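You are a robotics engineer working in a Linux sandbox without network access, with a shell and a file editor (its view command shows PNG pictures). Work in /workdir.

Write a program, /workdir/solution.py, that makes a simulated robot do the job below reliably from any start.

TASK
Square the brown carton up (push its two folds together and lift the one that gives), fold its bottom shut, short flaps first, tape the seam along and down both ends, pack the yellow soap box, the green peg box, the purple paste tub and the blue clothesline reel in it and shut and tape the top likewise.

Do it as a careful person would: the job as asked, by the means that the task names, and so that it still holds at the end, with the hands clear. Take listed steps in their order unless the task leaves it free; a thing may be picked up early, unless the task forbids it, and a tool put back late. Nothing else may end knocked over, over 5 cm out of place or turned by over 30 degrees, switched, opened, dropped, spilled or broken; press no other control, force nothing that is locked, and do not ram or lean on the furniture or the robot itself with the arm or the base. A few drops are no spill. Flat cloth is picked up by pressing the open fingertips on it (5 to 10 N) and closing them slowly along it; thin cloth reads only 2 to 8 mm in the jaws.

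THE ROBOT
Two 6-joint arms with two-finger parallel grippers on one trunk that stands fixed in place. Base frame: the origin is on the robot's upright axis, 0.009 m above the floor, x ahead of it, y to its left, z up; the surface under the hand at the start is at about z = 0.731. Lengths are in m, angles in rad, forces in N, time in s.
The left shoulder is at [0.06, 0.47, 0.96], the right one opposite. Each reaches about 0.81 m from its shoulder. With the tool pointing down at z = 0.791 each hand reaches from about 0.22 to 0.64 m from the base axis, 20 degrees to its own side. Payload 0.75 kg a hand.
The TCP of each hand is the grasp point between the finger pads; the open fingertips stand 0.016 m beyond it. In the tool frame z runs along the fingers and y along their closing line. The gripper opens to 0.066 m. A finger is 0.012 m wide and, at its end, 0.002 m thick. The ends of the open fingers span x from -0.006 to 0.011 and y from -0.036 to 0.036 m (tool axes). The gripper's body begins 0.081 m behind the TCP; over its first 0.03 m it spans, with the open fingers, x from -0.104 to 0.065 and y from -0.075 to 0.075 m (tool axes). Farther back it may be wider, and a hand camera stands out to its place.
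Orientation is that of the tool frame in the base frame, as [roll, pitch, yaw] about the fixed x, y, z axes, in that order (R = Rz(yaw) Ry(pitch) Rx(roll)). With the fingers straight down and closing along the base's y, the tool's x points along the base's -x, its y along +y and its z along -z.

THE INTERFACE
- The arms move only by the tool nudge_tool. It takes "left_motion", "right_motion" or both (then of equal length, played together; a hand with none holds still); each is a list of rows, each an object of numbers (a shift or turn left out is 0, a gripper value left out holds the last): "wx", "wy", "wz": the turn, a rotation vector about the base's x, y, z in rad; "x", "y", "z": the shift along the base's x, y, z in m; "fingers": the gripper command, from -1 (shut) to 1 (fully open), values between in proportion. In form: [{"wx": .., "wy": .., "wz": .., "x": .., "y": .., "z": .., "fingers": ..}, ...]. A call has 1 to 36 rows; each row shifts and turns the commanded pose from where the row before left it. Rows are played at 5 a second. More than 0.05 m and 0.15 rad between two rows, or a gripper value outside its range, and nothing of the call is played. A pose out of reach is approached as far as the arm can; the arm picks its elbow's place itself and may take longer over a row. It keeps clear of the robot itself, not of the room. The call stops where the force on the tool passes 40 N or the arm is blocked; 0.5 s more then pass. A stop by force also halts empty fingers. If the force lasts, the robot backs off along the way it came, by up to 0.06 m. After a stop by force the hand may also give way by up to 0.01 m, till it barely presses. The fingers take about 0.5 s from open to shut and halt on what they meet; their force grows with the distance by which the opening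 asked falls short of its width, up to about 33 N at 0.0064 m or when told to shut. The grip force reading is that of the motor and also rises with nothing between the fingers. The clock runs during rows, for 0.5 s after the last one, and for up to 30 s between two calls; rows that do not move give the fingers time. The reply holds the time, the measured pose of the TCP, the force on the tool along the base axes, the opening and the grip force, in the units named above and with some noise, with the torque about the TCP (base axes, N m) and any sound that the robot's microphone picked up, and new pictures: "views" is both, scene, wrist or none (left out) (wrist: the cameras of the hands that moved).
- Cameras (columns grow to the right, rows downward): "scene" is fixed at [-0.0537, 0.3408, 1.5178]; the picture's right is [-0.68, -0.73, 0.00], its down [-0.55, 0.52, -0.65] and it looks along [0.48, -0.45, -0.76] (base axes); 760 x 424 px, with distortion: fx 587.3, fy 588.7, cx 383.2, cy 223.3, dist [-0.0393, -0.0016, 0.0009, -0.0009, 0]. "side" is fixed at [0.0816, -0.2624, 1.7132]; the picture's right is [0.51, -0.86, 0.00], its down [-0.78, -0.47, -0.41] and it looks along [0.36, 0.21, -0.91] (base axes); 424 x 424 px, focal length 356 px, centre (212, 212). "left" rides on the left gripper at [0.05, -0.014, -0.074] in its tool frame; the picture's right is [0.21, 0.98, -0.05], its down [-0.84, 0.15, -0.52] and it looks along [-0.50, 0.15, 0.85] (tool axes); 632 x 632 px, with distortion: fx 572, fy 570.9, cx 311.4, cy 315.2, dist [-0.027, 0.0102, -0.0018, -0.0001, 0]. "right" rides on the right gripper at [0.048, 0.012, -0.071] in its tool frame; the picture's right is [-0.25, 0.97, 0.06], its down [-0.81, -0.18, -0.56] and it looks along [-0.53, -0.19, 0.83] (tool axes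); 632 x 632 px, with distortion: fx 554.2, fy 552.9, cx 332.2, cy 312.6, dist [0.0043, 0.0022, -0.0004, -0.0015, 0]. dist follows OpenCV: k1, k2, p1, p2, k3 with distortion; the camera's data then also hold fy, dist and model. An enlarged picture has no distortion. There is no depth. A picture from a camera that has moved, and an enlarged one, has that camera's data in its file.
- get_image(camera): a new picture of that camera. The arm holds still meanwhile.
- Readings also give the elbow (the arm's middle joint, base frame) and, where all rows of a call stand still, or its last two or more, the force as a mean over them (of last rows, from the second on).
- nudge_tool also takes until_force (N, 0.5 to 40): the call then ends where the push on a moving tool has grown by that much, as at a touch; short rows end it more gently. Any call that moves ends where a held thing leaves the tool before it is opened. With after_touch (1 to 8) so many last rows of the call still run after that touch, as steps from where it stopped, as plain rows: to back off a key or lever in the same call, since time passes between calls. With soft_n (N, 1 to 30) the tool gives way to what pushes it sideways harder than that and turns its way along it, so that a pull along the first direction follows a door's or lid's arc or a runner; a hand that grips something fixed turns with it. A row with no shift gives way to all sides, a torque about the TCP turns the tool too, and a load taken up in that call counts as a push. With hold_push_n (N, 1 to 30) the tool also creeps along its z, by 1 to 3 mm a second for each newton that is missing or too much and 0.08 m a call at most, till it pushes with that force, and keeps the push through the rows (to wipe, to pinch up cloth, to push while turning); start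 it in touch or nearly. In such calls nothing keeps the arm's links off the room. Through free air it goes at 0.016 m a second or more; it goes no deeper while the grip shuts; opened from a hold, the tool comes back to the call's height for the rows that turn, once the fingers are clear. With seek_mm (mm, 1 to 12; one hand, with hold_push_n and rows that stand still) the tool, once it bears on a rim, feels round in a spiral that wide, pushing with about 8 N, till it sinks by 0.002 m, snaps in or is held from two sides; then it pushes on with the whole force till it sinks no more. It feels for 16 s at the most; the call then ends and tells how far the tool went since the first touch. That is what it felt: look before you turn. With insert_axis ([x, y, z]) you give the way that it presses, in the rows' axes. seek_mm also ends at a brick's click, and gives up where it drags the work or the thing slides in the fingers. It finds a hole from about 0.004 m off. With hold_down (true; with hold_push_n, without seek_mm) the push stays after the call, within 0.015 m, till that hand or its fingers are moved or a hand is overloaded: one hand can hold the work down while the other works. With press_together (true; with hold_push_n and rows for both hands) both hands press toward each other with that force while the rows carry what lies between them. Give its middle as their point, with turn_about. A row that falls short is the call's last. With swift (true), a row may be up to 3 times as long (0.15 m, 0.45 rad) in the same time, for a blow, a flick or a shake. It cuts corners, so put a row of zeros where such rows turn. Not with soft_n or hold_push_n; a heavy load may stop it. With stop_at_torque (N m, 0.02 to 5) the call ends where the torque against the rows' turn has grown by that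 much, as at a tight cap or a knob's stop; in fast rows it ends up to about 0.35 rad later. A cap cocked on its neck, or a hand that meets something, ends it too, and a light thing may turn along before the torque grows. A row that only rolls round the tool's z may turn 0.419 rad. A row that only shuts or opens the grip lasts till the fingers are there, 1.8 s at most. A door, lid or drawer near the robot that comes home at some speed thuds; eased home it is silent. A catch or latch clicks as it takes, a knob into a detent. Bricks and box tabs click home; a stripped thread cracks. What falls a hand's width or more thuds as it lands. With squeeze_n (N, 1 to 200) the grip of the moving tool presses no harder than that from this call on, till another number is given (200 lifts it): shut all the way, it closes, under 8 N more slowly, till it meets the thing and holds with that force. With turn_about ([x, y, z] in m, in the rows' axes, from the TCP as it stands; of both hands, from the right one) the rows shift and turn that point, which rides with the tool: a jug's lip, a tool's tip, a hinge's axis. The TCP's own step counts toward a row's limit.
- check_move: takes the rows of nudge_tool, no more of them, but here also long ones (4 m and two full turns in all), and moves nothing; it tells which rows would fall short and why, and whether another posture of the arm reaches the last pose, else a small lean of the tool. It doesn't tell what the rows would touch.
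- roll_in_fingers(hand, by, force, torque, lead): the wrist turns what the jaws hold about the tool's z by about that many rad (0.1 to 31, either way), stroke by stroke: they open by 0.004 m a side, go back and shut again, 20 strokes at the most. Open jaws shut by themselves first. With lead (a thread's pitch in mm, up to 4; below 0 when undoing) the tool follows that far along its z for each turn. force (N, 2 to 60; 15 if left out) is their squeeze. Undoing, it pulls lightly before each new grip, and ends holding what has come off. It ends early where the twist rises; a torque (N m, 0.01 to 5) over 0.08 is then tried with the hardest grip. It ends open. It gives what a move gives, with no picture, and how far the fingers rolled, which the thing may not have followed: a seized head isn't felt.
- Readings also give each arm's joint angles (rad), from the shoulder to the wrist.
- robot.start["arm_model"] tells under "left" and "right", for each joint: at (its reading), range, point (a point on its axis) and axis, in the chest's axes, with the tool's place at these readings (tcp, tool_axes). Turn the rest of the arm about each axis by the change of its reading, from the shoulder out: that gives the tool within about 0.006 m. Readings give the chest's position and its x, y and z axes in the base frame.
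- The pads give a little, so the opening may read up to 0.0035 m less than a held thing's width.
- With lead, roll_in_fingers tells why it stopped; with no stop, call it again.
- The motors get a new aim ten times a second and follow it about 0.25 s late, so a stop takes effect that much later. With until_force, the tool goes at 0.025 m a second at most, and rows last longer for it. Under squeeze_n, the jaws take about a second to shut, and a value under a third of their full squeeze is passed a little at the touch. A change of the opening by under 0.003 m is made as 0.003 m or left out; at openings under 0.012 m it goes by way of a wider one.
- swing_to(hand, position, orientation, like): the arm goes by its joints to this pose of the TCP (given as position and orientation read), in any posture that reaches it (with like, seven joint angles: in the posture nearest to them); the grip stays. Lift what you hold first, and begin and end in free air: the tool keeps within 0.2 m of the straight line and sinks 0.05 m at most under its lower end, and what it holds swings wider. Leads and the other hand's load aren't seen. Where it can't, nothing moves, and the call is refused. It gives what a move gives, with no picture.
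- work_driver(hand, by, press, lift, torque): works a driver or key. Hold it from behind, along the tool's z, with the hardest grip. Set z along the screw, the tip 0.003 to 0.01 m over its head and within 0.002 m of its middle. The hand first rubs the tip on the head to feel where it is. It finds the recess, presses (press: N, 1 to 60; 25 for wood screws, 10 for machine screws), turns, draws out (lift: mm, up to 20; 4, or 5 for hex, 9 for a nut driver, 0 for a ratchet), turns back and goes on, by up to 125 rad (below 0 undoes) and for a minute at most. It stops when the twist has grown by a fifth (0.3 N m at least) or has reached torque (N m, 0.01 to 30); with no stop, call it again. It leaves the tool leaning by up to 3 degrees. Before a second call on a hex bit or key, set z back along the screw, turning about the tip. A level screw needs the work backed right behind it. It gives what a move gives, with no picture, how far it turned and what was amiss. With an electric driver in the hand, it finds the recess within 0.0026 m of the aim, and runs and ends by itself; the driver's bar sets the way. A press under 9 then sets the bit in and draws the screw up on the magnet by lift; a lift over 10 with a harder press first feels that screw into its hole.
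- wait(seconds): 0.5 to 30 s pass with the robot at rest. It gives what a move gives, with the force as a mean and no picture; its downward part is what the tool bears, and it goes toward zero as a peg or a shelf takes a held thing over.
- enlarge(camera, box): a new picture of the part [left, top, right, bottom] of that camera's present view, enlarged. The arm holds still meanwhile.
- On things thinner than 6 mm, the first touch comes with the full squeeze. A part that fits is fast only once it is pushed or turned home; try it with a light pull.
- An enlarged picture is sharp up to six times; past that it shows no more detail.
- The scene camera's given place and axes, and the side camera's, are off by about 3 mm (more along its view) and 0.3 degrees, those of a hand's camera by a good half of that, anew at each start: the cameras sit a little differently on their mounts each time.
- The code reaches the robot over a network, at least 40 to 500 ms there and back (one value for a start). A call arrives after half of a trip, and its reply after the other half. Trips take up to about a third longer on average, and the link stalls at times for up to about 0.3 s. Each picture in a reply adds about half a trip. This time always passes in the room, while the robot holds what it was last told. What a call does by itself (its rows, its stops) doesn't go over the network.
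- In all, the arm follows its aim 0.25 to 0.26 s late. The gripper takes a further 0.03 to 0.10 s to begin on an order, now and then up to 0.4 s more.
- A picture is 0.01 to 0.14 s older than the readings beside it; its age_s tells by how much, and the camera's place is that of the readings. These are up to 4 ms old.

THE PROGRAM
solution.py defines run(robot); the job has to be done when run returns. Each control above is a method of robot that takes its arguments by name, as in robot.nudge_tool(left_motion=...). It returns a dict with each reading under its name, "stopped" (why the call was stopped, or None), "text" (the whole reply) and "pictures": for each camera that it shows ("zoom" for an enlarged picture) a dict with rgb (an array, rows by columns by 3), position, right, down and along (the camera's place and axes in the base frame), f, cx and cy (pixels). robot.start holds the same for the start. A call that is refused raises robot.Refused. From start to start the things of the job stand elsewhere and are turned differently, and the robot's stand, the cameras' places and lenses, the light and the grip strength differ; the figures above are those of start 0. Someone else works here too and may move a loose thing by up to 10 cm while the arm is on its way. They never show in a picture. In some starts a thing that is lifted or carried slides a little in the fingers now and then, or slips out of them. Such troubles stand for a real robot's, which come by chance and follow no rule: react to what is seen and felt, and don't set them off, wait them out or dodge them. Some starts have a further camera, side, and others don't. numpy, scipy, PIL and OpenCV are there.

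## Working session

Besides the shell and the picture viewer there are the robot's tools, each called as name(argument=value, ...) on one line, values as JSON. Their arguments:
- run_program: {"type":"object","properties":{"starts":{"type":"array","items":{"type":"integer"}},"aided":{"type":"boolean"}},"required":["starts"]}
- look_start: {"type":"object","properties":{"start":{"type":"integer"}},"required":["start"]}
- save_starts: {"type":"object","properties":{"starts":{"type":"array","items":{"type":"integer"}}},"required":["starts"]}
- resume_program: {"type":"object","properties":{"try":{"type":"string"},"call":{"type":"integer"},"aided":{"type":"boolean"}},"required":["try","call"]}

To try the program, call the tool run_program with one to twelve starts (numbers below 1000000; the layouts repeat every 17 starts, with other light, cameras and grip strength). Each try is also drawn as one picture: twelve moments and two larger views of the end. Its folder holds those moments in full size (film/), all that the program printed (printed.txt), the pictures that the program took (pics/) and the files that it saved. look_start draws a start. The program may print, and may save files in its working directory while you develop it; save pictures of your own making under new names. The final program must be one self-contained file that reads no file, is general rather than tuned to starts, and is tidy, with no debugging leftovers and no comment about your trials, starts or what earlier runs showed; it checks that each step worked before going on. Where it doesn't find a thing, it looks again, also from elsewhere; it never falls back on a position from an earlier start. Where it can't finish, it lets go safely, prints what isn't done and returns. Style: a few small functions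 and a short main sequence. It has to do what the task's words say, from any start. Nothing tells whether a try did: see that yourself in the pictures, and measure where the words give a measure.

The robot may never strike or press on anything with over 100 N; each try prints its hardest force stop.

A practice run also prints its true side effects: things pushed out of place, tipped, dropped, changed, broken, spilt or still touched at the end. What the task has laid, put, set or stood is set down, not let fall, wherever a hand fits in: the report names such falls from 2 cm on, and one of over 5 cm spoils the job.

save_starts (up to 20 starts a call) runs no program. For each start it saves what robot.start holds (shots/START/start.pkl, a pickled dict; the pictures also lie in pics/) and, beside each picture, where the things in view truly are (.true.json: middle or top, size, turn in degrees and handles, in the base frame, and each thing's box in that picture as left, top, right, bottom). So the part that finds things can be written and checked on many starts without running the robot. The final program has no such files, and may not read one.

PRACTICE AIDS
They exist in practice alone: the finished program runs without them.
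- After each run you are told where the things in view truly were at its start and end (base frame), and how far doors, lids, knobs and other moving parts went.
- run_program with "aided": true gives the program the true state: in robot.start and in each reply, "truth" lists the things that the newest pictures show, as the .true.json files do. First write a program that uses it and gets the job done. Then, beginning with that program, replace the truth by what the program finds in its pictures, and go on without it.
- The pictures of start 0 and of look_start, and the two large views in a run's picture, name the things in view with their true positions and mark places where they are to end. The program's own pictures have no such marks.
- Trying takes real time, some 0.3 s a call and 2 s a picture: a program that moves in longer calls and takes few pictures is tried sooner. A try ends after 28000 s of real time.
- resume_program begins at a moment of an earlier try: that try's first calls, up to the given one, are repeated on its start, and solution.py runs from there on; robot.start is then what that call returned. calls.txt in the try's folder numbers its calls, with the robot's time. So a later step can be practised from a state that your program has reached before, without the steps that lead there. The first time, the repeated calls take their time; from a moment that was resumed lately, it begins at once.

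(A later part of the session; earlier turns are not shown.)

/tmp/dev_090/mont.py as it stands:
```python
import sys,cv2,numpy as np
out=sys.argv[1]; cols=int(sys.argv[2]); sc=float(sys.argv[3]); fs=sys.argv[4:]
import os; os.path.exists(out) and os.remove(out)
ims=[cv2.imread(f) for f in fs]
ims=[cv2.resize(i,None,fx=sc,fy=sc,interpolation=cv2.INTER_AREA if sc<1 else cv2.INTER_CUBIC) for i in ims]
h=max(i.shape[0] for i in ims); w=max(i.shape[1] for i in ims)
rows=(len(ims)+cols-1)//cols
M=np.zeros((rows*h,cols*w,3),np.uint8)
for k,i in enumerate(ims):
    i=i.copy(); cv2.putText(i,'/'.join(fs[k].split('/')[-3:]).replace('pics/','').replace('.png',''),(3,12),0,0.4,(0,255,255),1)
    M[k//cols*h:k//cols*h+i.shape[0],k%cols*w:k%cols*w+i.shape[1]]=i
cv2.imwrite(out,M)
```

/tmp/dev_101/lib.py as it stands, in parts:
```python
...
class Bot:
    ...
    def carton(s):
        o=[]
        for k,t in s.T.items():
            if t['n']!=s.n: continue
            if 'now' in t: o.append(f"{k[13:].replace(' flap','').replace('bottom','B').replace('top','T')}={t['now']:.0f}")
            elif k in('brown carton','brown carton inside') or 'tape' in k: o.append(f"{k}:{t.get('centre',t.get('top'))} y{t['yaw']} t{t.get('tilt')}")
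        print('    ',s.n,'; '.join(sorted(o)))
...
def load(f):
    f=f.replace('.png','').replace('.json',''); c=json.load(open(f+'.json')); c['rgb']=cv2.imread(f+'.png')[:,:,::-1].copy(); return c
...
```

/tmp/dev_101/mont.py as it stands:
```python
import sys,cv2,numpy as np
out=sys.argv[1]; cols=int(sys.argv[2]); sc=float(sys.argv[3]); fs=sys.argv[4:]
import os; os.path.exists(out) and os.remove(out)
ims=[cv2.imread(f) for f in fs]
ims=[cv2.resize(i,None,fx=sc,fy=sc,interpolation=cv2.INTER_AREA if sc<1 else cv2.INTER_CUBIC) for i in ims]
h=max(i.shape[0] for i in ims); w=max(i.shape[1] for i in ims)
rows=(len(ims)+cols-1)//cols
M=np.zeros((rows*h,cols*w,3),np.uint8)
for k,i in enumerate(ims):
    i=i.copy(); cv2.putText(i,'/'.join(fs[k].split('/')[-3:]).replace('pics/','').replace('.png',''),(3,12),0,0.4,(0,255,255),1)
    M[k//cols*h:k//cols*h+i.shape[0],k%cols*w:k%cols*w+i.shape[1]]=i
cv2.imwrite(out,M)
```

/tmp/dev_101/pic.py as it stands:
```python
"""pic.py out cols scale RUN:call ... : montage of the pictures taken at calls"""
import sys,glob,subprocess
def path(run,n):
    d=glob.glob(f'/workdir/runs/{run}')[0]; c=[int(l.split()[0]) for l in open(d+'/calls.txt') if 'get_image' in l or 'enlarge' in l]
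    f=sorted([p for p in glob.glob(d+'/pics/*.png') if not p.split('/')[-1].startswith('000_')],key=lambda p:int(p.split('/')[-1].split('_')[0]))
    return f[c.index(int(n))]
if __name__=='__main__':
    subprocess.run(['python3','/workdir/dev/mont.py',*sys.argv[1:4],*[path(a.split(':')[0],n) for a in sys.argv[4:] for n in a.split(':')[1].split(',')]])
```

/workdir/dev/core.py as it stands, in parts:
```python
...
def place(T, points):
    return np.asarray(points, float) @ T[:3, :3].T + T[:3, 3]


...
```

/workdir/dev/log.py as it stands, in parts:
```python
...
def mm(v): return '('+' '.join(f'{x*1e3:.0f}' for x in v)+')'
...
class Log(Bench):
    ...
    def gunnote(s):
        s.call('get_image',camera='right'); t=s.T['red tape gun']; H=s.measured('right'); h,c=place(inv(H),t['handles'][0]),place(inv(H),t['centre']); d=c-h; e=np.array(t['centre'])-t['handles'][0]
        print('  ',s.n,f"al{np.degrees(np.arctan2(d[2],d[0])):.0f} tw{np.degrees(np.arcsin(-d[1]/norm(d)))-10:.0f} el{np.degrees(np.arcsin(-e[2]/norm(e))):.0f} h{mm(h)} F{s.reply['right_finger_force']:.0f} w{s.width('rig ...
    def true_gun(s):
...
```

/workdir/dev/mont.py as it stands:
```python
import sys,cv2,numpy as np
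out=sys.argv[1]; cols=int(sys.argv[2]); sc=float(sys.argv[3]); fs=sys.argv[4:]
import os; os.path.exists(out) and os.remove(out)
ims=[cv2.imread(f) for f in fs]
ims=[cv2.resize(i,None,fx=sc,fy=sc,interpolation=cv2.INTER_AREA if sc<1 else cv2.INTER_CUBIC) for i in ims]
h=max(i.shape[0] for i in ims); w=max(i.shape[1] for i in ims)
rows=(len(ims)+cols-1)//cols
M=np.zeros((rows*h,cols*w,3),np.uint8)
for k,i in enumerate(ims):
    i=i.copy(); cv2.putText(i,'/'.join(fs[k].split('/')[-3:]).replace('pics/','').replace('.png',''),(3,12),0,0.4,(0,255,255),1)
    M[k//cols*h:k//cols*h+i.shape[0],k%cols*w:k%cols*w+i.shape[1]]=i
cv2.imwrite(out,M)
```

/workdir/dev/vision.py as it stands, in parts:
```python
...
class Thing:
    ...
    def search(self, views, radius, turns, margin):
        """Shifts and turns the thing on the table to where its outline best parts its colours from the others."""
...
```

```bash
cd /workdir && cat dev/l; dev/l 115_start37 905 975; echo; dev/l 115_start38 848 925; echo; dev/l 115_start39 255 335
```

```text
#!/bin/bash
# l RUNGLOB [from] [to] : compact log
cat /workdir/runs/$1*/log.txt | sed 's/\[[0-9]*\] rip/r/g; s/^ *//; s/ look / /; s/-0\b/0/g; s/+0.0/./g' | awk -v a=${2:-0} -v b=${3:-9999} '{if($1~/^[0-9]+$/)n=$1+0; if(n>=a&&n<=b)print}' | cut -c1-170
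910 held(51 0 -11)a31 w22 gun q0.75 (395 -504)-171 err (1 0 0)(1 4 1)
913 carton q0.92 (357 -242)9 err (1 2 -1) r(0 0 0) 2/2 88/90 90/90 89/90 94/95
r 6N-6t0    917 roller (3 -134 -39) true (1 -139 -46) e127 sw0 ln0 a30 tw2 rl0 w21.9 F[ 6.2  8.7 -6.1]
r 6N-5t0    921 roller (1 -133 -8) true (-1 -138 -15) e127 sw0 ln0 a30 tw2 rl0 w21.9 F[ 9.2  9.5 -7.1]
926 carton q0.89 (357 -242)9 err (1 2 -2) r(0 0 0) 1/2 88/90 90/90 88/90 94/95
930 held(47 -2 -11)a31 w22 gun q0.71 (387 -422)-172 err (0 -1 -5)(-1 2 -4)
r 4N6t0 r 5N2t0 r 5N3t0 6N2t0    938 roller (0 -22 11) true (-3 -20 15) e91 sw3 ln0 a31 tw1 rl2 w21.9 F[ 15.5   3.5 -10.4]
943 carton q0.95 (359 -243)10 err (3 1 -3) r(0 0 1) 1/2 87/90 90/90 88/90 94/95
947 held(47 0 -9)a30 w22 gun q0.79 (369 -300)-172 err (2 0 -4)(1 1 -4)
6N1t0 [949] snap, rip 8N0t0 r 8N1t0 r 7N1t0 r 8N1t0 r 7N1t0    955 roller (3 106 10) true (-2 106 14) e91 sw3 ln0 a30 tw0 rl1 w21.9 F[-2.4  0.2 -9.1]
961 held(48 0 -10)a29 w22 gun q0.77 (348 -173)-170 err (2 1 -4)(-2 0 -4)
964 carton q0.94 (358 -244)9 err (2 0 -4) r(0 0 0) 2/2 86/90 90/90 86/90 94/95
r 6N-3t0 r 5N-2t0 r, snap, rip 4N-2t2    976 roller (-2 130 -57) true (-1 135 -58) e33 sw2 ln0 a30 tw-2 rl-1 w22.2 F[ 1.1 -5.1 -1.5]
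[980] snap    983 held(49 -1 -11)a31 w22 gun q0.66 (330 -67)-171 err (1 0 -2)(0 4 -4)

853 held(44 -1 -8)a34 w22 gun q0.81 (490 -461)-168 err (-4 0 -4)(-7 2 -3)
856 carton q0.98 (430 -206)13 err (-4 1 -1) r(0 0 0) 2/2 89/90 90/90 89/90 95/93
r 5N-3t1    860 roller (-2 -129 -37) true (3 -138 -40) e127 sw1 ln-1 a34 tw2 rl0 w22.1 F[ 4.7  5.7 -3.8]
r 5N-2t2    864 roller (-4 -126 -6) true (-2 -137 -13) e127 sw2 ln0 a33 tw4 rl1 w22.3 F[ 4.3  5.3 -1.9]
869 carton q0.93 (430 -206)13 err (-4 1 -1) r(0 0 0) 2/2 88/90 89/90 89/90 95/93
873 held(43 0 -8)a35 w22 gun q0.77 (472 -380)-169 err (-4 2 -2)(-9 2 -2)
4N6t0 r 7N7t0 r 9N3t0 r 8N4t0 r 8N4t0    882 roller (-2 -21 9) true (-2 -18 14) e93 sw2 ln1 a34 tw0 rl0 w21.8 F[ 10.   0.3 -13.8]
887 carton q0.98 (431 -206)14 err (-4 1 -2) r(0 0 0) 2/2 90/90 89/90 88/90 95/93
891 held(43 -2 -4)a33 w22 gun q0.88 (450 -267)-167 err (-2 1 -4)(-7 4 -2)
r 5N3t0 r 6N2t0 r 5N3t0 r 5N3t0 6N2t0    898 roller (-4 106 10) true (-4 103 14) e91 sw3 ln0 a33 tw0 rl0 w21.8 F[ 2.2  1.2 -5.3]
904 held(43 -3 -4)a32 w22 gun q0.83 (415 -136)-165 err (-3 1 -5)(-5 3 -4)
907 carton q0.98 (431 -206)13 err (-4 1 -2) r(0 0 0) 2/2 88/90 89/90 87/90 95/93
4N-1t2 [914] snap, rip 3N-2t6 3N-3t11 5N-5t14 5N-4t16 6N-3t16 6N-3t16    921 roller (-6 106 -16) true (-15 137 -46) e39 sw-1 ln3 a29 tw-15 rl-8 w26.4 F[ 2.7 -5.9 -1.1]

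256 held(48 1 -10)a31 w22 gun q0.90 (406 -467)8 err (6 4 0)(9 -2 4)
264 held(48 -1 -7)a31 w22 gun q0.78 (431 -489)-161 err (7 3 -1)(3 8 1)
267 carton q0.94 (348 -240)18 err (3 2 1) r(0 0 0) -3/-2 91/90 90/90 90/90 95/95
r 5N-1t0    271 roller (2 -131 -40) true (-3 -138 -46) e128 sw-1 ln0 a32 tw1 rl0 w21.8 F[0.7 4.8 0.4]
r 4N0t0    275 roller (1 -129 -8) true (-2 -138 -14) e127 sw-3 ln0 a32 tw2 rl-1 w21.8 F[ 2.2  5.1 0.7]
280 carton q0.93 (348 -239)18 err (3 2 1) r(0 0 0) -2/-2 90/90 90/90 90/90 95/95
284 held(47 -2 -7)a32 w22 gun q0.73 (404 -415)-163 err (7 3 -1)(2 7 -1)
5N5t0 r 7N5t0 r 9N2t0 r 8N3t0 r 8N3t0    293 roller (5 -21 13) true (-2 -23 14) e91 sw-1 ln1 a31 tw0 rl-1 w21.8 F[-3.4  2.4 -9. ]
298 carton q0.95 (348 -239)19 err (3 2 2) r(0 0 0) -2/-2 90/90 90/90 90/90 95/95
302 held(48 -1 -8)a30 w22 gun q0.67 (366 -296)-162 err (3 4 0)(1 5 0)
r 6N2t0 r 5N3t0 r 6N2t0 r 5N3t0 r 5N3t0    309 roller (1 105 13) true (2 101 14) e90 sw-2 ln0 a31 tw0 rl-3 w21.8 F[ 3.3  1.2 -3.5]
315 held(46 -1 -6)a30 w22 gun q0.73 (329 -171)-163 err (4 4 -4)(-2 8 -4)
318 carton q0.96 (349 -239)19 err (3 2 2) r(0 0 0) -2/-2 89/90 90/90 90/90 95/95
r 5N-1t0 6N-7t5 6N-2t3 7N-11t10 6N-0t5    330 roller (3 129 -16) true (-9 131 9) e-7 sw-1 ln10 a28 tw6 rl3 w23.1 F[ 0.  -6.9 -3.6]
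[334] snap    337 held(47 -3 -7)a30 w22 gun q0.76 (292 -72)-159 err (4 1 -3)(2 4 -4)
```

```bash
cd /workdir && dev/l 115_start43 880 965; echo; dev/l 115_start44 320 400; echo; dev/l 115_start44 510 590;
```

```text
880 held(42 -2 -5)a34 w22 gun q0.76 (379 -624)-61 err (1 4 -2)(-6 4 -1)
885 held(45 -1 -7)a32 w22 gun q0.79 (381 -511)-172 err (0 3 1)(1 3 2)
888 carton q0.97 (347 -250)7 err (1 1 1) r(0 0 0) 3/2 92/90 90/90 91/90 93/95
r 6N-4t1    892 roller (2 -132 -37) true (-2 -139 -44) e129 sw0 ln0 a31 tw2 rl1 w22.0 F[ 5.7  8.3 -5.1]
r 6N-6t2    896 roller (3 -131 -5) true (0 -138 -11) e128 sw0 ln-1 a32 tw2 rl2 w22.3 F[0.1  6.5 -2.1]
901 carton q0.94 (347 -249)7 err (1 1 2) r(0 0 0) 3/2 93/90 90/90 93/90 93/95
905 held(45 -1 -8)a33 w22 gun q0.77 (368 -431)-172 err (0 3 0)(1 3 1)
r 4N4t0 r 6N1t0 r 6N1t0 r 6N1t0    913 roller (1 -21 15) true (0 -23 14) e92 sw-3 ln1 a33 tw0 rl-2 w22.0 F[-2.   0.3 -5.1]
918 carton q0.99 (347 -249)8 err (1 1 2) r(0 0 0) 2/2 89/90 90/90 92/90 93/95
922 held(46 -2 -9)a32 w22 gun q0.82 (354 -310)-175 err (0 1 3)(-3 4 3)
r 6N0t0 r 6N1t0 r 6N1t0 r 6N1t0 r 6N1t0    929 roller (-1 106 16) true (-2 104 14) e91 sw2 ln0 a32 tw0 rl0 w22.0 F[ 1.   1.2 -5.3]
934 held(47 -2 -6)a34 w22 gun q0.64 (339 -180)-173 err (1 2 2)(7 3 2)
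937 carton q0.99 (347 -250)7 err (1 1 2) r(0 0 -1) 3/2 88/90 90/90 91/90 93/95
r 5N-5t2 5N-6t5 4N-6t8 4N-5t11    948 roller (0 115 -35) true (-27 135 -55) e41 sw-4 ln6 a27 tw-10 rl-3 w24.5 F[ 1.  -5.2  1.2]
[952] snap    955 held(49 -4 -9)a38 w22 gun q0.66 (321 -76)-173 err (-1 2 7)(5 5 7)
960 held(37 0 -10)a50 w22 gun q0.84 (347 -587)-25 err (-1 0 -2)(-7 -3 1)
[962] right hand out of reach, approached as far as the arm can: row 26 (row 26: the arm would meet the robot's body; short by 0.006 m and 0.0 rad)
[963] right hand out of reach, approached as far as the arm can: row 1 (row 1: the arm would meet the robot's body; short by 0.01 m and 0.017 rad)
[964] right hand out of reach, approached as far as the arm can: row 1 (row 1: the arm would meet the robot's body; short by 0.004 m and 0.017 rad)

325 held(47 -1 -8)a29 w22 gun q0.70 (413 -473)-165 err (3 2 1)(-1 5 2)
328 carton q0.98 (338 -220)16 err (2 2 1) r(0 0 0) -2/-2 90/90 90/90 90/90 91/94
r 6N-5t0    332 roller (1 -134 -38) true (2 -137 -40) e129 sw-1 ln-2 a31 tw0 rl0 w21.7 F[ 4.3  7.3 -2.4]
r 6N-4t0    336 roller (0 -133 -8) true (-1 -138 -12) e128 sw0 ln-2 a30 tw1 rl1 w21.7 F[ 4.4  7.2 -2.9]
341 carton q0.95 (339 -219)17 err (2 2 1) r(0 0 0) -2/-2 90/90 90/90 90/90 91/94
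345 held(47 -3 -8)a30 w22 gun q0.69 (387 -396)-164 err (3 2 -1)(0 2 -1)
5N4t0 r 7N5t0 r 8N2t0 r 9N1t0 r 9N2t0    354 roller (5 -21 13) true (1 -21 14) e91 sw-2 ln0 a29 tw0 rl-3 w21.7 F[-1.8  1.6 -9.7]
359 carton q0.96 (340 -219)18 err (3 2 1) r(0 0 1) -3/-2 91/90 90/90 89/90 91/94
363 held(45 -2 -7)a29 w22 gun q0.65 (357 -276)-164 err (2 2 -2)(4 4 -2)
r 5N4t0 r 5N3t0 r 5N4t0 5N4t0 5N4t0 [369] snap, rip 8N4t0    371 roller (4 111 11) true (1 108 14) e91 sw1 ln0 a29 tw0 rl-2 w21.7 F[ 1.6  1.1 -6.6]
377 held(47 -1 -7)a28 w22 gun q0.62 (318 -149)-163 err (1 3 -1)(-4 6 -1)
380 carton q0.97 (339 -219)17 err (2 2 1) r(0 0 1) -3/-2 91/90 90/90 89/90 91/94
r 7N-9t2 r 6N-6t2 r 6N-6t2    390 roller (-2 135 -45) true (-11 136 -48) e18 sw0 ln3 a25 tw-3 rl-1 w22.3 F[ 2.2 -6.5 -2.6]
[394] snap    397 held(48 -2 -7)a28 w22 gun q0.75 (287 -51)-163 err (0 1 0)(-1 5 1)

514 held(51 -2 -9)a30 w22 gun q0.69 (414 -473)-164 err (2 1 2)(-1 5 1)
517 carton q0.98 (339 -219)17 err (2 2 1) r(0 0 0) -2/-2 89/90 90/90 89/90 89/94
r 6N-7t1    521 roller (0 -134 -37) true (-1 -138 -42) e128 sw-1 ln-1 a31 tw0 rl-1 w22.0 F[ 9.1  9.3 -6.2]
r 6N-4t0    525 roller (0 -134 -8) true (-1 -138 -13) e128 sw0 ln-1 a31 tw1 rl-1 w21.7 F[ 7.2  7.9 -3.6]
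530 carton q0.93 (339 -218)17 err (2 2 1) r(0 0 0) -2/-2 89/90 90/90 89/90 89/94
534 held(48 -2 -9)a30 w22 gun q0.68 (390 -394)-163 err (2 2 -2)(0 2 -2)
5N4t0 7N6t0 8N6t0 r 8N6t0 r 9N4t0 r 9N4t0 r 9N5t0    545 roller (4 -22 11) true (0 -21 15) e92 sw-1 ln0 a29 tw-1 rl-2 w21.7 F[ 0.5   2.2 -11.1]
550 carton q0.96 (340 -218)17 err (2 2 2) r(0 0 1) -3/-2 89/90 90/90 88/90 89/94
554 held(49 -2 -8)a30 w22 gun q0.62 (358 -276)-165 err (2 2 -2)(0 6 -2)
r 5N3t0 r 5N3t0 r 5N3t0 5N3t0 5N4t0 [560] snap, rip 8N4t0    562 roller (5 112 12) true (0 107 14) e91 sw3 ln0 a29 tw0 rl0 w21.7 F[0.8  0.1 -7. ]
568 held(50 -1 -8)a29 w22 gun q0.64 (320 -149)-163 err (1 3 -1)(-4 7 -1)
571 carton q0.97 (339 -218)17 err (1 2 2) r(0 0 0) -3/-2 89/90 90/90 88/90 88/94
r 7N-8t1 r 6N-7t1 6N-7t1    581 roller (1 138 -49) true (-4 137 -47) e18 sw1 ln3 a28 tw-1 rl-1 w22.0 F[ 1.6 -7.4 0.6]
[585] snap    588 held(51 -2 -7)a29 w22 gun q0.77 (288 -50)-163 err (0 1 0)(-1 6 -1)
```

```bash
cd /workdir/dev && cat > t42.py <<'E'
from log import *
import job3,re
run=sys.argv[1]
for d in sorted(glob.glob(f'../runs/{run}_start*')):
    L=open(d+'/log.txt').read(); n=re.findall(r'(\d+) held\S+ \S+ \S+ w\d+ gun',L)
    if not n: continue
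    b=pickle.load(open(f'/tmp/dump/{os.path.basename(d)}_{n[1]}.pkl','rb'))[0]
    print(d[-2:],'F',b.reply['right_finger_force'])
    for l in L.split('\n'):
        l=re.sub(r'\[\d+\] rip','r',l); l=re.sub(r' +',' ',l)
        if re.search(r'place carton.*\[( *[\d.]+){8}',l): print('    ',l[13:].replace('. ',' '))
        m=re.search(r'true \(\S+ (\d+) (\S+)\) e(\S+)',l)
        if m and int(m[1])>120: print('       ',re.sub(r'\d+ roller \(.*?\) ','',l).split(' w2')[0])
E
python3 t42.py 115; python3 pic.py ../pics/a.png 3 .8 115_start39:329,330
```

```text
35 F 29.3
      [ 370 -250.] 15 3.7 [0 0.9 0.1 0 0 0.6 0.1 0.1 0.5 0.1 0.8 0.1 0 ]
        r 6N-3t1 r 6N-2t1 r 6N-3t1 true (-2 136 -49) e12 sw-1 ln2 a27 tw-0 rl-1
      [ 350 -250.] 10 5.0 [0 0.1 0.2 2.4 0.1 0.1 0.4 0.3 0.1 0.1 0.2]
36 F 32.4
      [ 350 -250.] 15 4.3 [0 0.9 0 0 0 0.1 0.1 0 0.3 0.1 2.1 0.1 0 ]
        r 4N-1t1 r 5N-0t1 r 4N1t1 true (-1 136 -49) e32 sw-2 ln2 a39 tw-2 rl-0
37 F 32.7
      [ 350 -250.] 15 2.9 [0 0.6 0.1 0 0 0.4 0.1 0 0 0.1 0.8 0.1 0 ]
        r 4N0t0 r 4N0t0 r 4N0t0 true (1 135 -49) e18 sw-3 ln-1 a28 tw-1 rl-0
      [ 350 -250.] 10 5.5 [0 0.1 0.1 2.5 0.1 0.2 0.9 0.3 0.1 0 0.1]
        r 6N-3t0 r 5N-2t0 r, snap, rip 4N-2t2 true (-1 135 -58) e33 sw2 ln-0 a30 tw-2 rl-1
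        r 5N-2t0 r 5N-1t0 r, snap, rip 4N0t0 true (-4 135 -55) e31 sw2 ln2 a31 tw-1 rl1
38 F 19.5
      [ 390 -190.] 25 11.3 [0 1.3 0 0 0 0.8 0.1 0 1.5 0.9 6.2 0.1 0 ]
        r 4N-2t2 4N-1t3 r 4N1t3 true (-0 134 -53) e32 sw-2 ln2 a40 tw-4 rl-0
      [ 430 -210.] 15 6.3 [0 0.1 0.1 3.1 0 1.3 0.1 0.2 0.1 0.1 0 ]
        4N-1t2 [914] snap, rip 3N-2t6 3N-3t11 5N-5t14 5N-4t16 6N-3t16 6N-3t16 true (-15 137 -46) e39 sw-1 ln3 a29 tw-15 rl-8
        4N-6t4 r 4N-5t7 5N-6t8 r, snap, rip 4N-5t10 true (-6 134 -57) e41 sw3 ln2 a33 tw-9 rl-4
39 F 32.8
      [ 380 -166.] -2 1.7 [0 1.1 0.5]
      [ 350 -250.] 15 4.6 [0 0.8 0.1 0 0 0.1 0.2 0 0.1 0.1 2.4 0.1 0 ]
        r 5N-1t0 6N-7t5 6N-2t3 7N-11t10 6N-0t5 true (-9 131 9) e-7 sw-1 ln10 a28 tw6 rl3
        r 5N-4t1 r 6N-3t1 r 6N-3t1 true (-5 135 -50) e19 sw-2 ln1 a31 tw-2 rl-1
      [ 350 -250.] 10 4.8 [0 0.1 0.1 2.5 0.1 0.1 0.4 0.3 0.1 0.1 0 ]
        [1105] snap, rip 4N-4t2 4N-1t3 r, snap, rip 4N-0t4 true (-12 135 -57) e34 sw-3 ln2 a30 tw-5 rl-2
40 F 32.9
      [ 350 -250.] 15 3.1 [0 0.7 0.1 0 0 0.2 0.1 0.1 0.1 0.1 1.1 0.1 0 ]
        r 4N-1t1 r 4N1t1 r 4N1t1 true (-9 136 -55) e26 sw-2 ln1 a30 tw-3 rl-0
      [ 350 -210.] 15 5.4 [0 0.1 0.1 2.5 0.3 0.1 0.1 0.8 0.1 0.1 0 ]
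        r 5N-2t1 r 5N-0t1 r, snap, rip 4N-2t2 true (1 135 -57) e40 sw1 ln-0 a28 tw-3 rl-0
41 F 24.6
      [ 412 -258.] 11 2.7 [0 1.1 1.6]
      [ 370 -250.] 15 4.1 [0 1 0 0 0 0.7 0.1 0 0.6 0.1 0.8 0.1 0 ]
        r 4N-2t2 5N-2t4 r 5N-2t4 true (-10 136 -52) e19 sw-2 ln1 a34 tw-4 rl-2
      [ 370 -230.] 15 5.2 [0 0.1 0.2 2.4 0 0.7 0.1 0.7 0.1 0.1 0.2]
        4N-5t4 3N-3t6 r 5N-3t8 5N-3t9 r, snap, rip 5N-5t10 true (-8 135 -56) e40 sw1 ln2 a38 tw-9 rl-4
42 F 21.4
      [ 315 -139.] 7 1.7 [0 1.1 0.6]
      [ 350 -250.] 15 2.8 [0 0.7 0.1 0 0 0.2 0.1 0.1 0.1 0.1 0.8 0.1 0.1]
        4N-8t6 3N-8t8 4N-10t11 r 4N-12t13 r 5N-11t14 6N-11t14 true (-17 135 -47) e38 sw-2 ln4 a31 tw-12 rl-7
      [ 350 -250.] 10 5.0 [0 0.1 0.1 2.5 0.1 0.1 0.6 0.3 0.1 0.1 0 ]
        4N-10t7 3N-9t10 r 4N-9t12 5N-9t13 5N-9t14 true (-17 135 -51) e39 sw-4 ln2 a33 tw-12 rl-9
43 F 32.6
      [ 337 -257.] 2 6.5 [0 2.3 1.8]
      [ 350 -250.] 15 2.7 [0 0.7 0 0 0 0.2 0.1 0 0 0.1 0.7 0.1 0 ]
        r 5N-1t1 r 4N2t1 r 4N2t1 true (-7 136 -47) e17 sw-6 ln0 a32 tw-1 rl0
      [ 350 -250.] 10 5.1 [0 0.1 0.1 2.5 0.1 0.1 0.6 0.3 0.1 0.1 0 ]
        r 5N-5t2 5N-6t5 4N-6t8 4N-5t11 true (-27 135 -55) e41 sw-4 ln6 a27 tw-10 rl-3
        r 5N-4t2 r 5N-5t4 r 4N-2t5 true (-17 135 -55) e34 sw-2 ln4 a29 tw-6 rl-2
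44 F 32.7
      [ 350 -250.] 15 2.8 [0 0.8 0 0 0 0.1 0.1 0 0.1 0.1 0.8 0.1 0 ]
        r 7N-9t2 r 6N-6t2 r 6N-6t2 true (-11 136 -48) e18 sw-0 ln3 a25 tw-3 rl-1
        r 7N-8t1 r 6N-7t1 6N-7t1 true (-4 137 -47) e18 sw1 ln3 a28 tw-1 rl-1
        r 7N-6t0 r 6N-6t0 6N-6t0 true (-2 136 -45) e12 sw2 ln3 a28 tw-0 rl-0
      [ 350 -250.] 10 4.8 [0 0.1 0.1 2.5 0.1 0.1 0.4 0.3 0.1 0 0.1]
        r 6N-4t1 r 5N-4t2 r, snap, rip 5N-4t3 true (-3 136 -51) e25 sw2 ln4 a27 tw-3 rl-1
```

```bash
cd /workdir/dev && python3 pic.py ../pics/a.png 4 .75 115_start39:329,330 115_start43:947,948 115_start38:920,921 115_start42:890,891; ls ../runs/115_start39/pics | sed -n '1,3p'; cat pic.py
```

```text
000_left.json
000_left.png
000_right.json
"""pic.py out cols scale RUN:call ... : montage of the pictures taken at calls"""
import sys,glob,subprocess
def path(run,n):
    d=glob.glob(f'/workdir/runs/{run}')[0]; c=[int(l.split()[0]) for l in open(d+'/calls.txt') if 'get_image' in l or 'enlarge' in l]
    f=sorted([p for p in glob.glob(d+'/pics/*.png') if not p.split('/')[-1].startswith('000_')],key=lambda p:int(p.split('/')[-1].split('_')[0]))
    return f[c.index(int(n))]
if __name__=='__main__':
    subprocess.run(['python3','/workdir/dev/mont.py',*sys.argv[1:4],*[path(a.split(':')[0],n) for a in sys.argv[4:] for n in a.split(':')[1].split(',')]])Traceback (most recent call last):
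  File "/workdir/dev/pic.py", line 8, in <module>
    subprocess.run(['python3','/workdir/dev/mont.py',*sys.argv[1:4],*[path(a.split(':')[0],n) for a in sys.argv[4:] for n in a.split(':')[1].split(',')]])
                                                                      ~~~~^^^^^^^^^^^^^^^^^^^
  File "/workdir/dev/pic.py", line 6, in path
    return f[c.index(int(n))]
             ~~~~~~~^^^^^^^^
ValueError: 890 is not in list
```

View /workdir/pics/a.png

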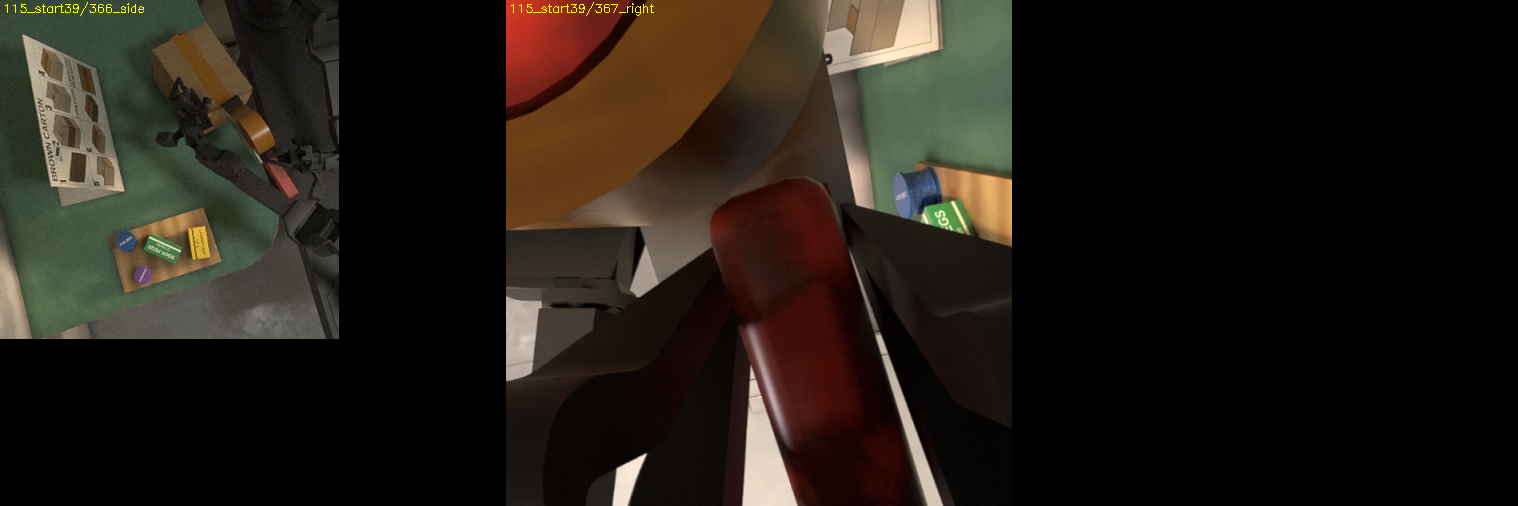

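```bash
cd /workdir/dev && cat > t43.py <<'E'
from pic import path
import cv2,numpy as np,sys
out=[]
for run,n in (('115_start43',947),('115_start38',920),('115_start37',975)):
    a=cv2.imread(path(run,n)); b=cv2.imread(path(run,n+1))
    out.append(np.vstack([cv2.resize(a[40:300,140:400],(520,520),interpolation=cv2.INTER_CUBIC),cv2.resize(b,(520,520))]))
cv2.imwrite('../pics/a.png',(255*(np.hstack(out)/255)**.7).astype('uint8'))
E
python3 t43.py
```

```text
(no output)
```

View /workdir/pics/a.png

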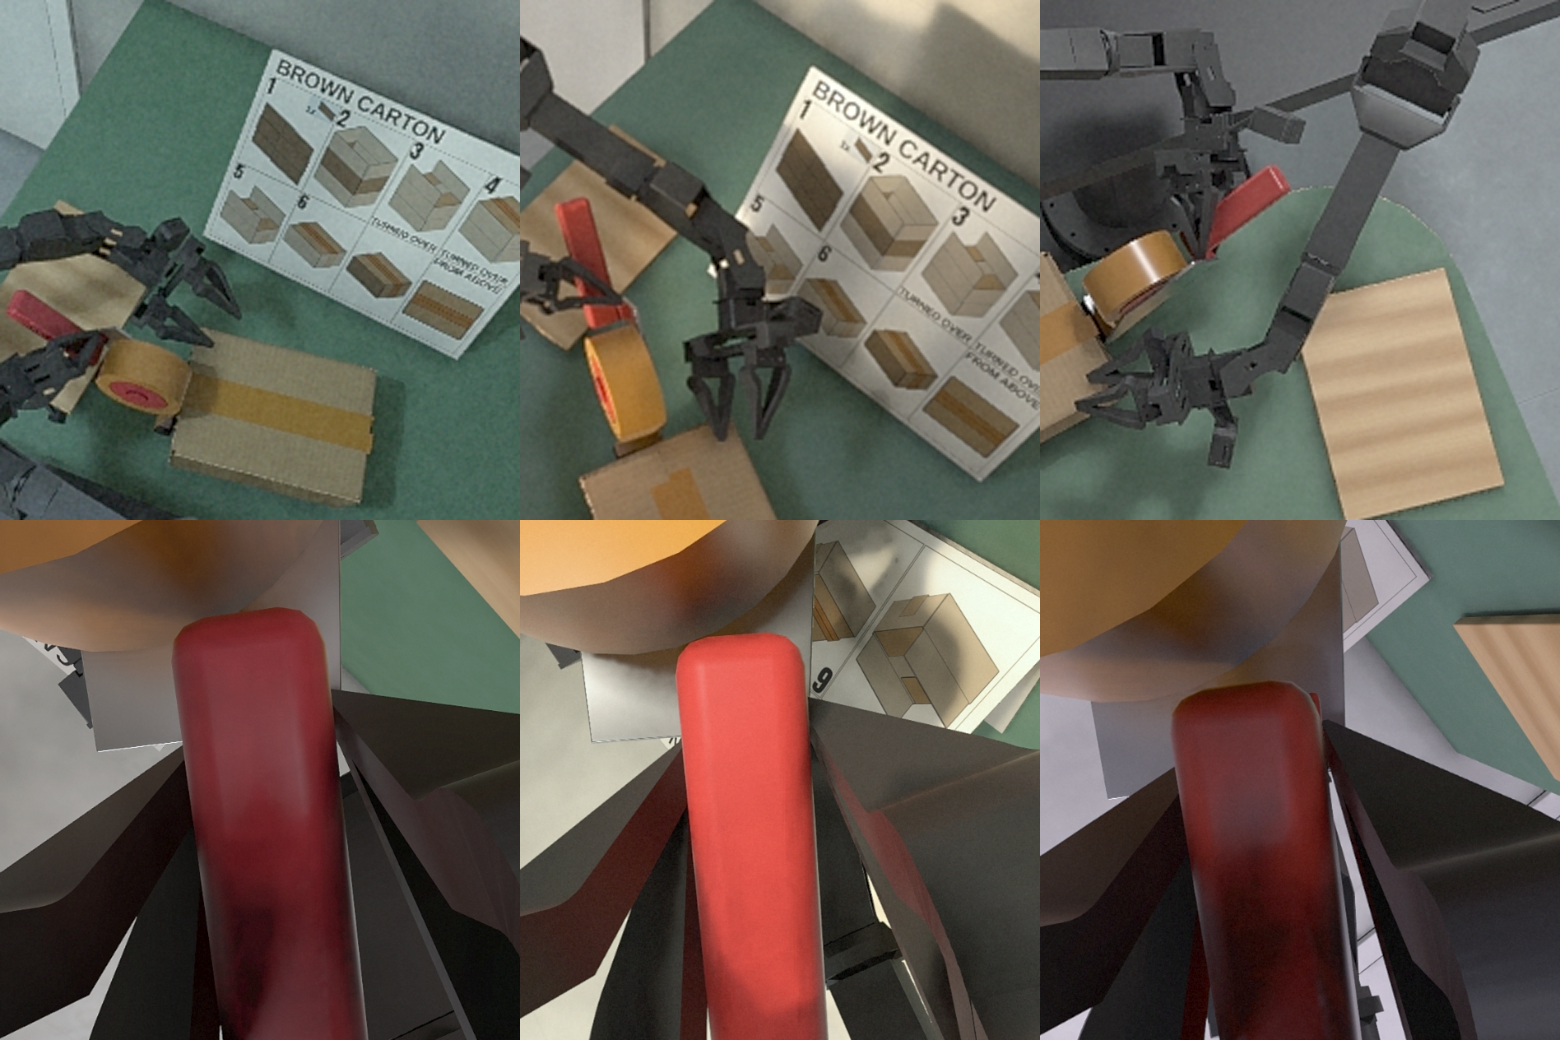

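```bash
cd /workdir/dev && cat > t44.py <<'E'
from log import *
import job3,re
for d in sorted(sum([glob.glob(f'../runs/{r}_start*') for r in sys.argv[1:]],[])):
    last=None
    for l in open(d+'/log.txt'):
        m=re.search(r'(\d+) held\S+ \S+ \S+ w\d+ gun',l)
        if m: last=m[1]
        m=re.search(r'true \((\S+) (\d+) (\S+)\) e(\S+).* a(\d+) tw(\S+)',l)
        if m and int(m[2])>120:
            b=pickle.load(open(f'/tmp/dump/{os.path.basename(d)}_{last}.pkl','rb'))[0]; H=b.things['gun'].grip
            tip=place(H,.016*Z); ts=re.findall(r'(\d+)N\S*t(\d+)',l)
            print(d[-2:],last,'F',round(b.reply['right_finger_force']),'tip',mm(tip),f'a{np.degrees(np.arctan2(H[0,2],-H[2,2])):.0f}->{m[5]} e{m[4]} x{m[1]} tw{m[6]}',*[f'{a}:{t}' for a,t in ts])
E
python3 t44.py 115 108 110 111 114 | sort -k4,4n -k8,8
```

```text
32 392 F 20 tip (52 -3 -15) a35->31 e19 x-6 tw-13 4:10 5:10 6:11 6:13 5:15 5:16
32 392 F 20 tip (52 -3 -15) a35->33 e15 x0 tw-9 4:10
32 392 F 20 tip (52 -3 -15) a35->33 e16 x-2 tw-9 3:5 3:9 4:10
42 331 F 22 tip (50 -0 -18) a36->31 e38 x-17 tw-12 4:6 3:8 4:11 4:13 5:14 6:14
42 879 F 22 tip (52 0 -23) a38->33 e39 x-17 tw-12 4:7 3:10 4:12 5:13 5:14
38 904 F 23 tip (51 -2 -13) a32->29 e39 x-15 tw-15 4:2 3:6 3:11 5:14 5:16 6:16 6:16
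38 1100 F 24 tip (58 -1 -17) a35->33 e41 x-6 tw-9 4:4 4:7 5:8 4:10
38 363 F 24 tip (57 -1 -18) a40->40 e32 x-0 tw-4 4:2 4:3 4:3
41 867 F 25 tip (58 0 -19) a38->38 e40 x-8 tw-9 4:4 3:6 5:8 5:9 5:10
41 314 F 25 tip (55 0 -20) a37->34 e19 x-10 tw-4 4:2 5:4 5:4
35 360 F 30 tip (52 -4 -16) a27->27 e12 x-2 tw-0 6:1 6:1 6:1
33 633 F 30 tip (58 -1 -20) a30->31 e31 x-2 tw-13 6:4 6:7 6:10 7:14 7:16 7:16 6:16
33 553 F 30 tip (54 -0 -21) a33->30 e33 x-7 tw-7 5:2 5:5 6:7
33 448 F 31 tip (50 -2 -18) a30->26 e26 x-15 tw-6 6:2 6:5 6:7
33 436 F 31 tip (53 -0 -20) a32->28 e40 x-12 tw-9 5:2 4:6 5:8 5:10
43 363 F 32 tip (49 -1 -14) a33->32 e17 x-7 tw-1 5:1 4:1 4:1
37 390 F 32 tip (54 -0 -16) a29->28 e18 x1 tw-1 4:0 4:0 4:0
40 999 F 32 tip (55 0 -19) a26->28 e40 x1 tw-3 5:1 5:1 4:2
39 446 F 32 tip (52 -0 -20) a34->31 e19 x-5 tw-2 5:1 6:1 6:1
43 934 F 32 tip (57 -2 -20) a34->27 e41 x-27 tw-10 5:2 5:5 4:8 4:11
44 568 F 32 tip (57 -1 -20) a29->28 e18 x-4 tw-1 7:1 6:1 6:1
44 758 F 32 tip (56 -2 -20) a28->28 e12 x-2 tw-0 7:0 6:0 6:0
39 315 F 33 tip (53 -1 -15) a30->28 e-7 x-9 tw6 5:0 6:5 6:3 7:10 6:5
36 322 F 33 tip (56 1 -16) a39->39 e32 x-1 tw-2 4:1 5:1 4:1
39 1096 F 33 tip (54 -1 -19) a33->30 e34 x-12 tw-5 4:2 4:3 4:4
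40 333 F 33 tip (51 0 -19) a31->30 e26 x-9 tw-3 4:1 4:1 4:1
44 377 F 33 tip (55 -1 -20) a28->25 e18 x-11 tw-3 7:2 6:2 6:2
37 961 F 33 tip (57 -0 -21) a29->30 e33 x-1 tw-2 6:0 5:0 4:2
43 1054 F 33 tip (52 -2 -21) a32->29 e34 x-17 tw-6 5:2 5:4 4:5
44 1263 F 33 tip (55 -2 -21) a27->27 e25 x-3 tw-3 6:1 5:2 5:3
37 1150 F 33 tip (55 -0 -22) a32->31 e31 x-4 tw-1 5:0 5:0 4:0
```

```bash
cd /workdir && dev/l 115_start36 240 265 | cut -c1-120; dev/l 115_start36 340 416 | cut -c1-120;  dev/l 115_start39 1110 1200 | grep -v "tint\|carton"| cut -c1-120; dev/l 115_start40 350 470 | grep -v "tint\|carton\|found"| cut -c1-120; dev/l 115_start43 380 410 | grep -v "tint\|carton\|found"| cut -c1-120
```

```text
240 carton q0.86 (346 -244)18 err (-2 0 2) r(0 0 0) -1/-2 89/90 90/90 90/90 91/94
== 240 done: folding the bottom shut
place gun [ 393. -598.] -24 3.3 [0.  0.1 3. ]
247 gun q0.96 (392 -549)-23 err (-1 -1 3)(0 -1 3)
258 held(50 -1 -6)a30 w22 gun q0.92 (421 -538)-7 err (-2 1 0)(-1 -3 2)
264 held(44 4 -2)a40 w22 gun q0.72 (422 -490)-162 err (0 1 1)(-3 6 0)
348 held(43 -1 -6)a44 w22 gun q0.92 (434 -588)-15 err (-2 0 -1)(-4 -7 3)
357 gun q0.89 (404 -592)-41 err (-4 -3 0)(-8 -4 0)
!! 357 the gun does not lie in its place ['tape_bottom:551', 'tape:452', 'put_gun:324', 'lay_gun:317']
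place gun [ 392. -599.] -23 3.1 [0.  0.1 2.7]
366 carton q0.96 (348 -245)19 err (-3 1 3) r(0 0 0) -1/-2 89/90 90/90 88/90 91/94
tint 55 55 53 52 52 53 50 52 52 50 50 50 50 49 50 51 51 51 52 77 78 79 57 57 57
375 found 0.90 up[0. 1.] gun q0.42 (409 -590)-40 err (1 -1 0)(-1 0 0)
380 found 0.89 up[0. 1.] gun q0.44 (408 -591)-41 err (0 -2 0)(-3 -3 0)
costs 1.2451318361418686 0.5330605531293712
386 gun q0.95 (405 -593)-41 err (-3 -4 -1)(-7 -5 -1)
397 held(50 -2 -10)a31 w22 gun q0.88 (435 -592)-18 err (-2 0 1)(-4 -4 3)
401 held(49 -2 -8)a31 w22 gun q0.89 (434 -592)-16 err (-3 0 0)(-9 -4 1)
406 held(50 -2 -10)a30 w22 gun q0.90 (424 -586)-15 err (-2 1 0)(-3 1 2)
415 gun q0.95 (396 -593)-39 err (-3 -4 0)(-5 -5 0)
!! 415 the gun does not lie in its place ['tape_bottom:551', 'tape:452', 'put_gun:324', 'lay_gun:317']
place gun [ 392. -599.] -23 3.1 [0.  0.2 2.7]
1121 held(42 0 -4)a38 w22 gun q0.83 (406 -471)-4 err (2 1 -3)(5 -1 0)
1130 gun q0.87 (384 -473)-26 err (7 4 3)(8 4 3)
!! 1130 the gun does not lie in its place ['tape_top:555', 'tape:452', 'put_gun:324', 'lay_gun:317']
1160 found 0.89 up[0. 1.] gun q0.42 (384 -473)-26 err (7 4 2)(8 3 2)
1165 found 0.88 up[0. 1.] gun q0.50 (383 -473)-26 err (6 4 2)(7 3 2)
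costs 1.2388347015332923 0.5371813687755589
1171 gun q0.91 (386 -474)-26 err (9 3 3)(9 1 3)
1182 held(49 2 -6)a36 w22 gun q0.68 (417 -471)-1 err (6 4 3)(-3 -3 2)
1186 held(46 4 -6)a35 w22 gun q0.76 (416 -475)-2 err (5 0 3)(0 0 -1)
1191 held(49 2 -9)a35 w22 gun q0.82 (406 -460)0 err (7 5 3)(0 0 4)
1200 gun q0.87 (383 -473)-26 err (8 2 2)(9 4 2)
!! 1200 the gun does not lie in its place ['tape_top:555', 'tape:452', 'put_gun:324', 'lay_gun:317']
358 held(41 -2 -7)a36 w22 gun q0.67 (467 -616)-49 err (-9 5 -2)(-4 -11 4)
367 gun q0.90 (402 -571)-50 err (-4 -6 1)(-5 -9 1)
!! 367 the gun does not lie in its place ['tape_bottom:551', 'tape:452', 'put_gun:324', 'lay_gun:317']
place gun [ 387. -575.] -34 2.3 [0.  0.4 1.2]
costs 1.7538686380865922 0.5498426465607258
396 gun q0.92 (402 -569)-50 err (-4 -4 2)(-4 -6 2)
406 held(47 -4 -5)a30 w22 gun q0.66 (430 -593)-60 err (-4 4 1)(-7 -5 2)
409 held(47 -2 -4)a30 w22 gun q0.63 (428 -593)-60 err (-6 4 0)(-6 -6 2)
413 held(48 -1 -9)a31 w22 gun q0.80 (421 -568)-16 err (-5 0 2)(-5 -8 6)
422 gun q0.90 (398 -568)-50 err (-3 -4 2)(-7 -8 2)
!! 422 the gun does not lie in its place ['tape_bottom:551', 'tape:452', 'put_gun:324', 'lay_gun:317']
place gun [ 387. -575.] -34 2.5 [0.  0.7 1.2]
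costs 1.6089107697379554 0.5498758877587144
451 gun q0.92 (398 -568)-51 err (-3 -4 2)(-7 -8 2)
462 held(50 -2 -7)a30 w22 gun q0.85 (426 -569)-28 err (-4 0 1)(-11 -11 7)
466 held(50 -2 -7)a30 w22 gun q0.84 (426 -569)-28 err (-5 0 1)(-10 -11 7)
470 held(50 -1 -9)a32 w22 gun q0.83 (427 -569)-24 err (-2 -2 1)(-12 -8 4)
393 held(40 1 -8)a30 w22 gun q0.93 (149 -322)51 err (1 0 1)(1 -8 2)
398 held(44 -1 -6)a33 w22 gun q0.73 (342 -590)-59 err (1 4 2)(-6 1 -1)
[400] right hand out of reach, approached as far as the arm can: row 33 (row 33: the arm would meet the robot's body; sh
[401] right hand out of reach, approached as far as the arm can: row 1 (row 1: the arm would meet the robot's body; shor
[402] right hand out of reach, approached as far as the arm can: row 1 (row 1: the arm would meet the robot's body; shor
406 gun q0.77 (241 -491)-56 err (3 0 3)(4 0 3)
place gun [ 349. -586.] -50 2.0 [0.  0.5 0.8]
```

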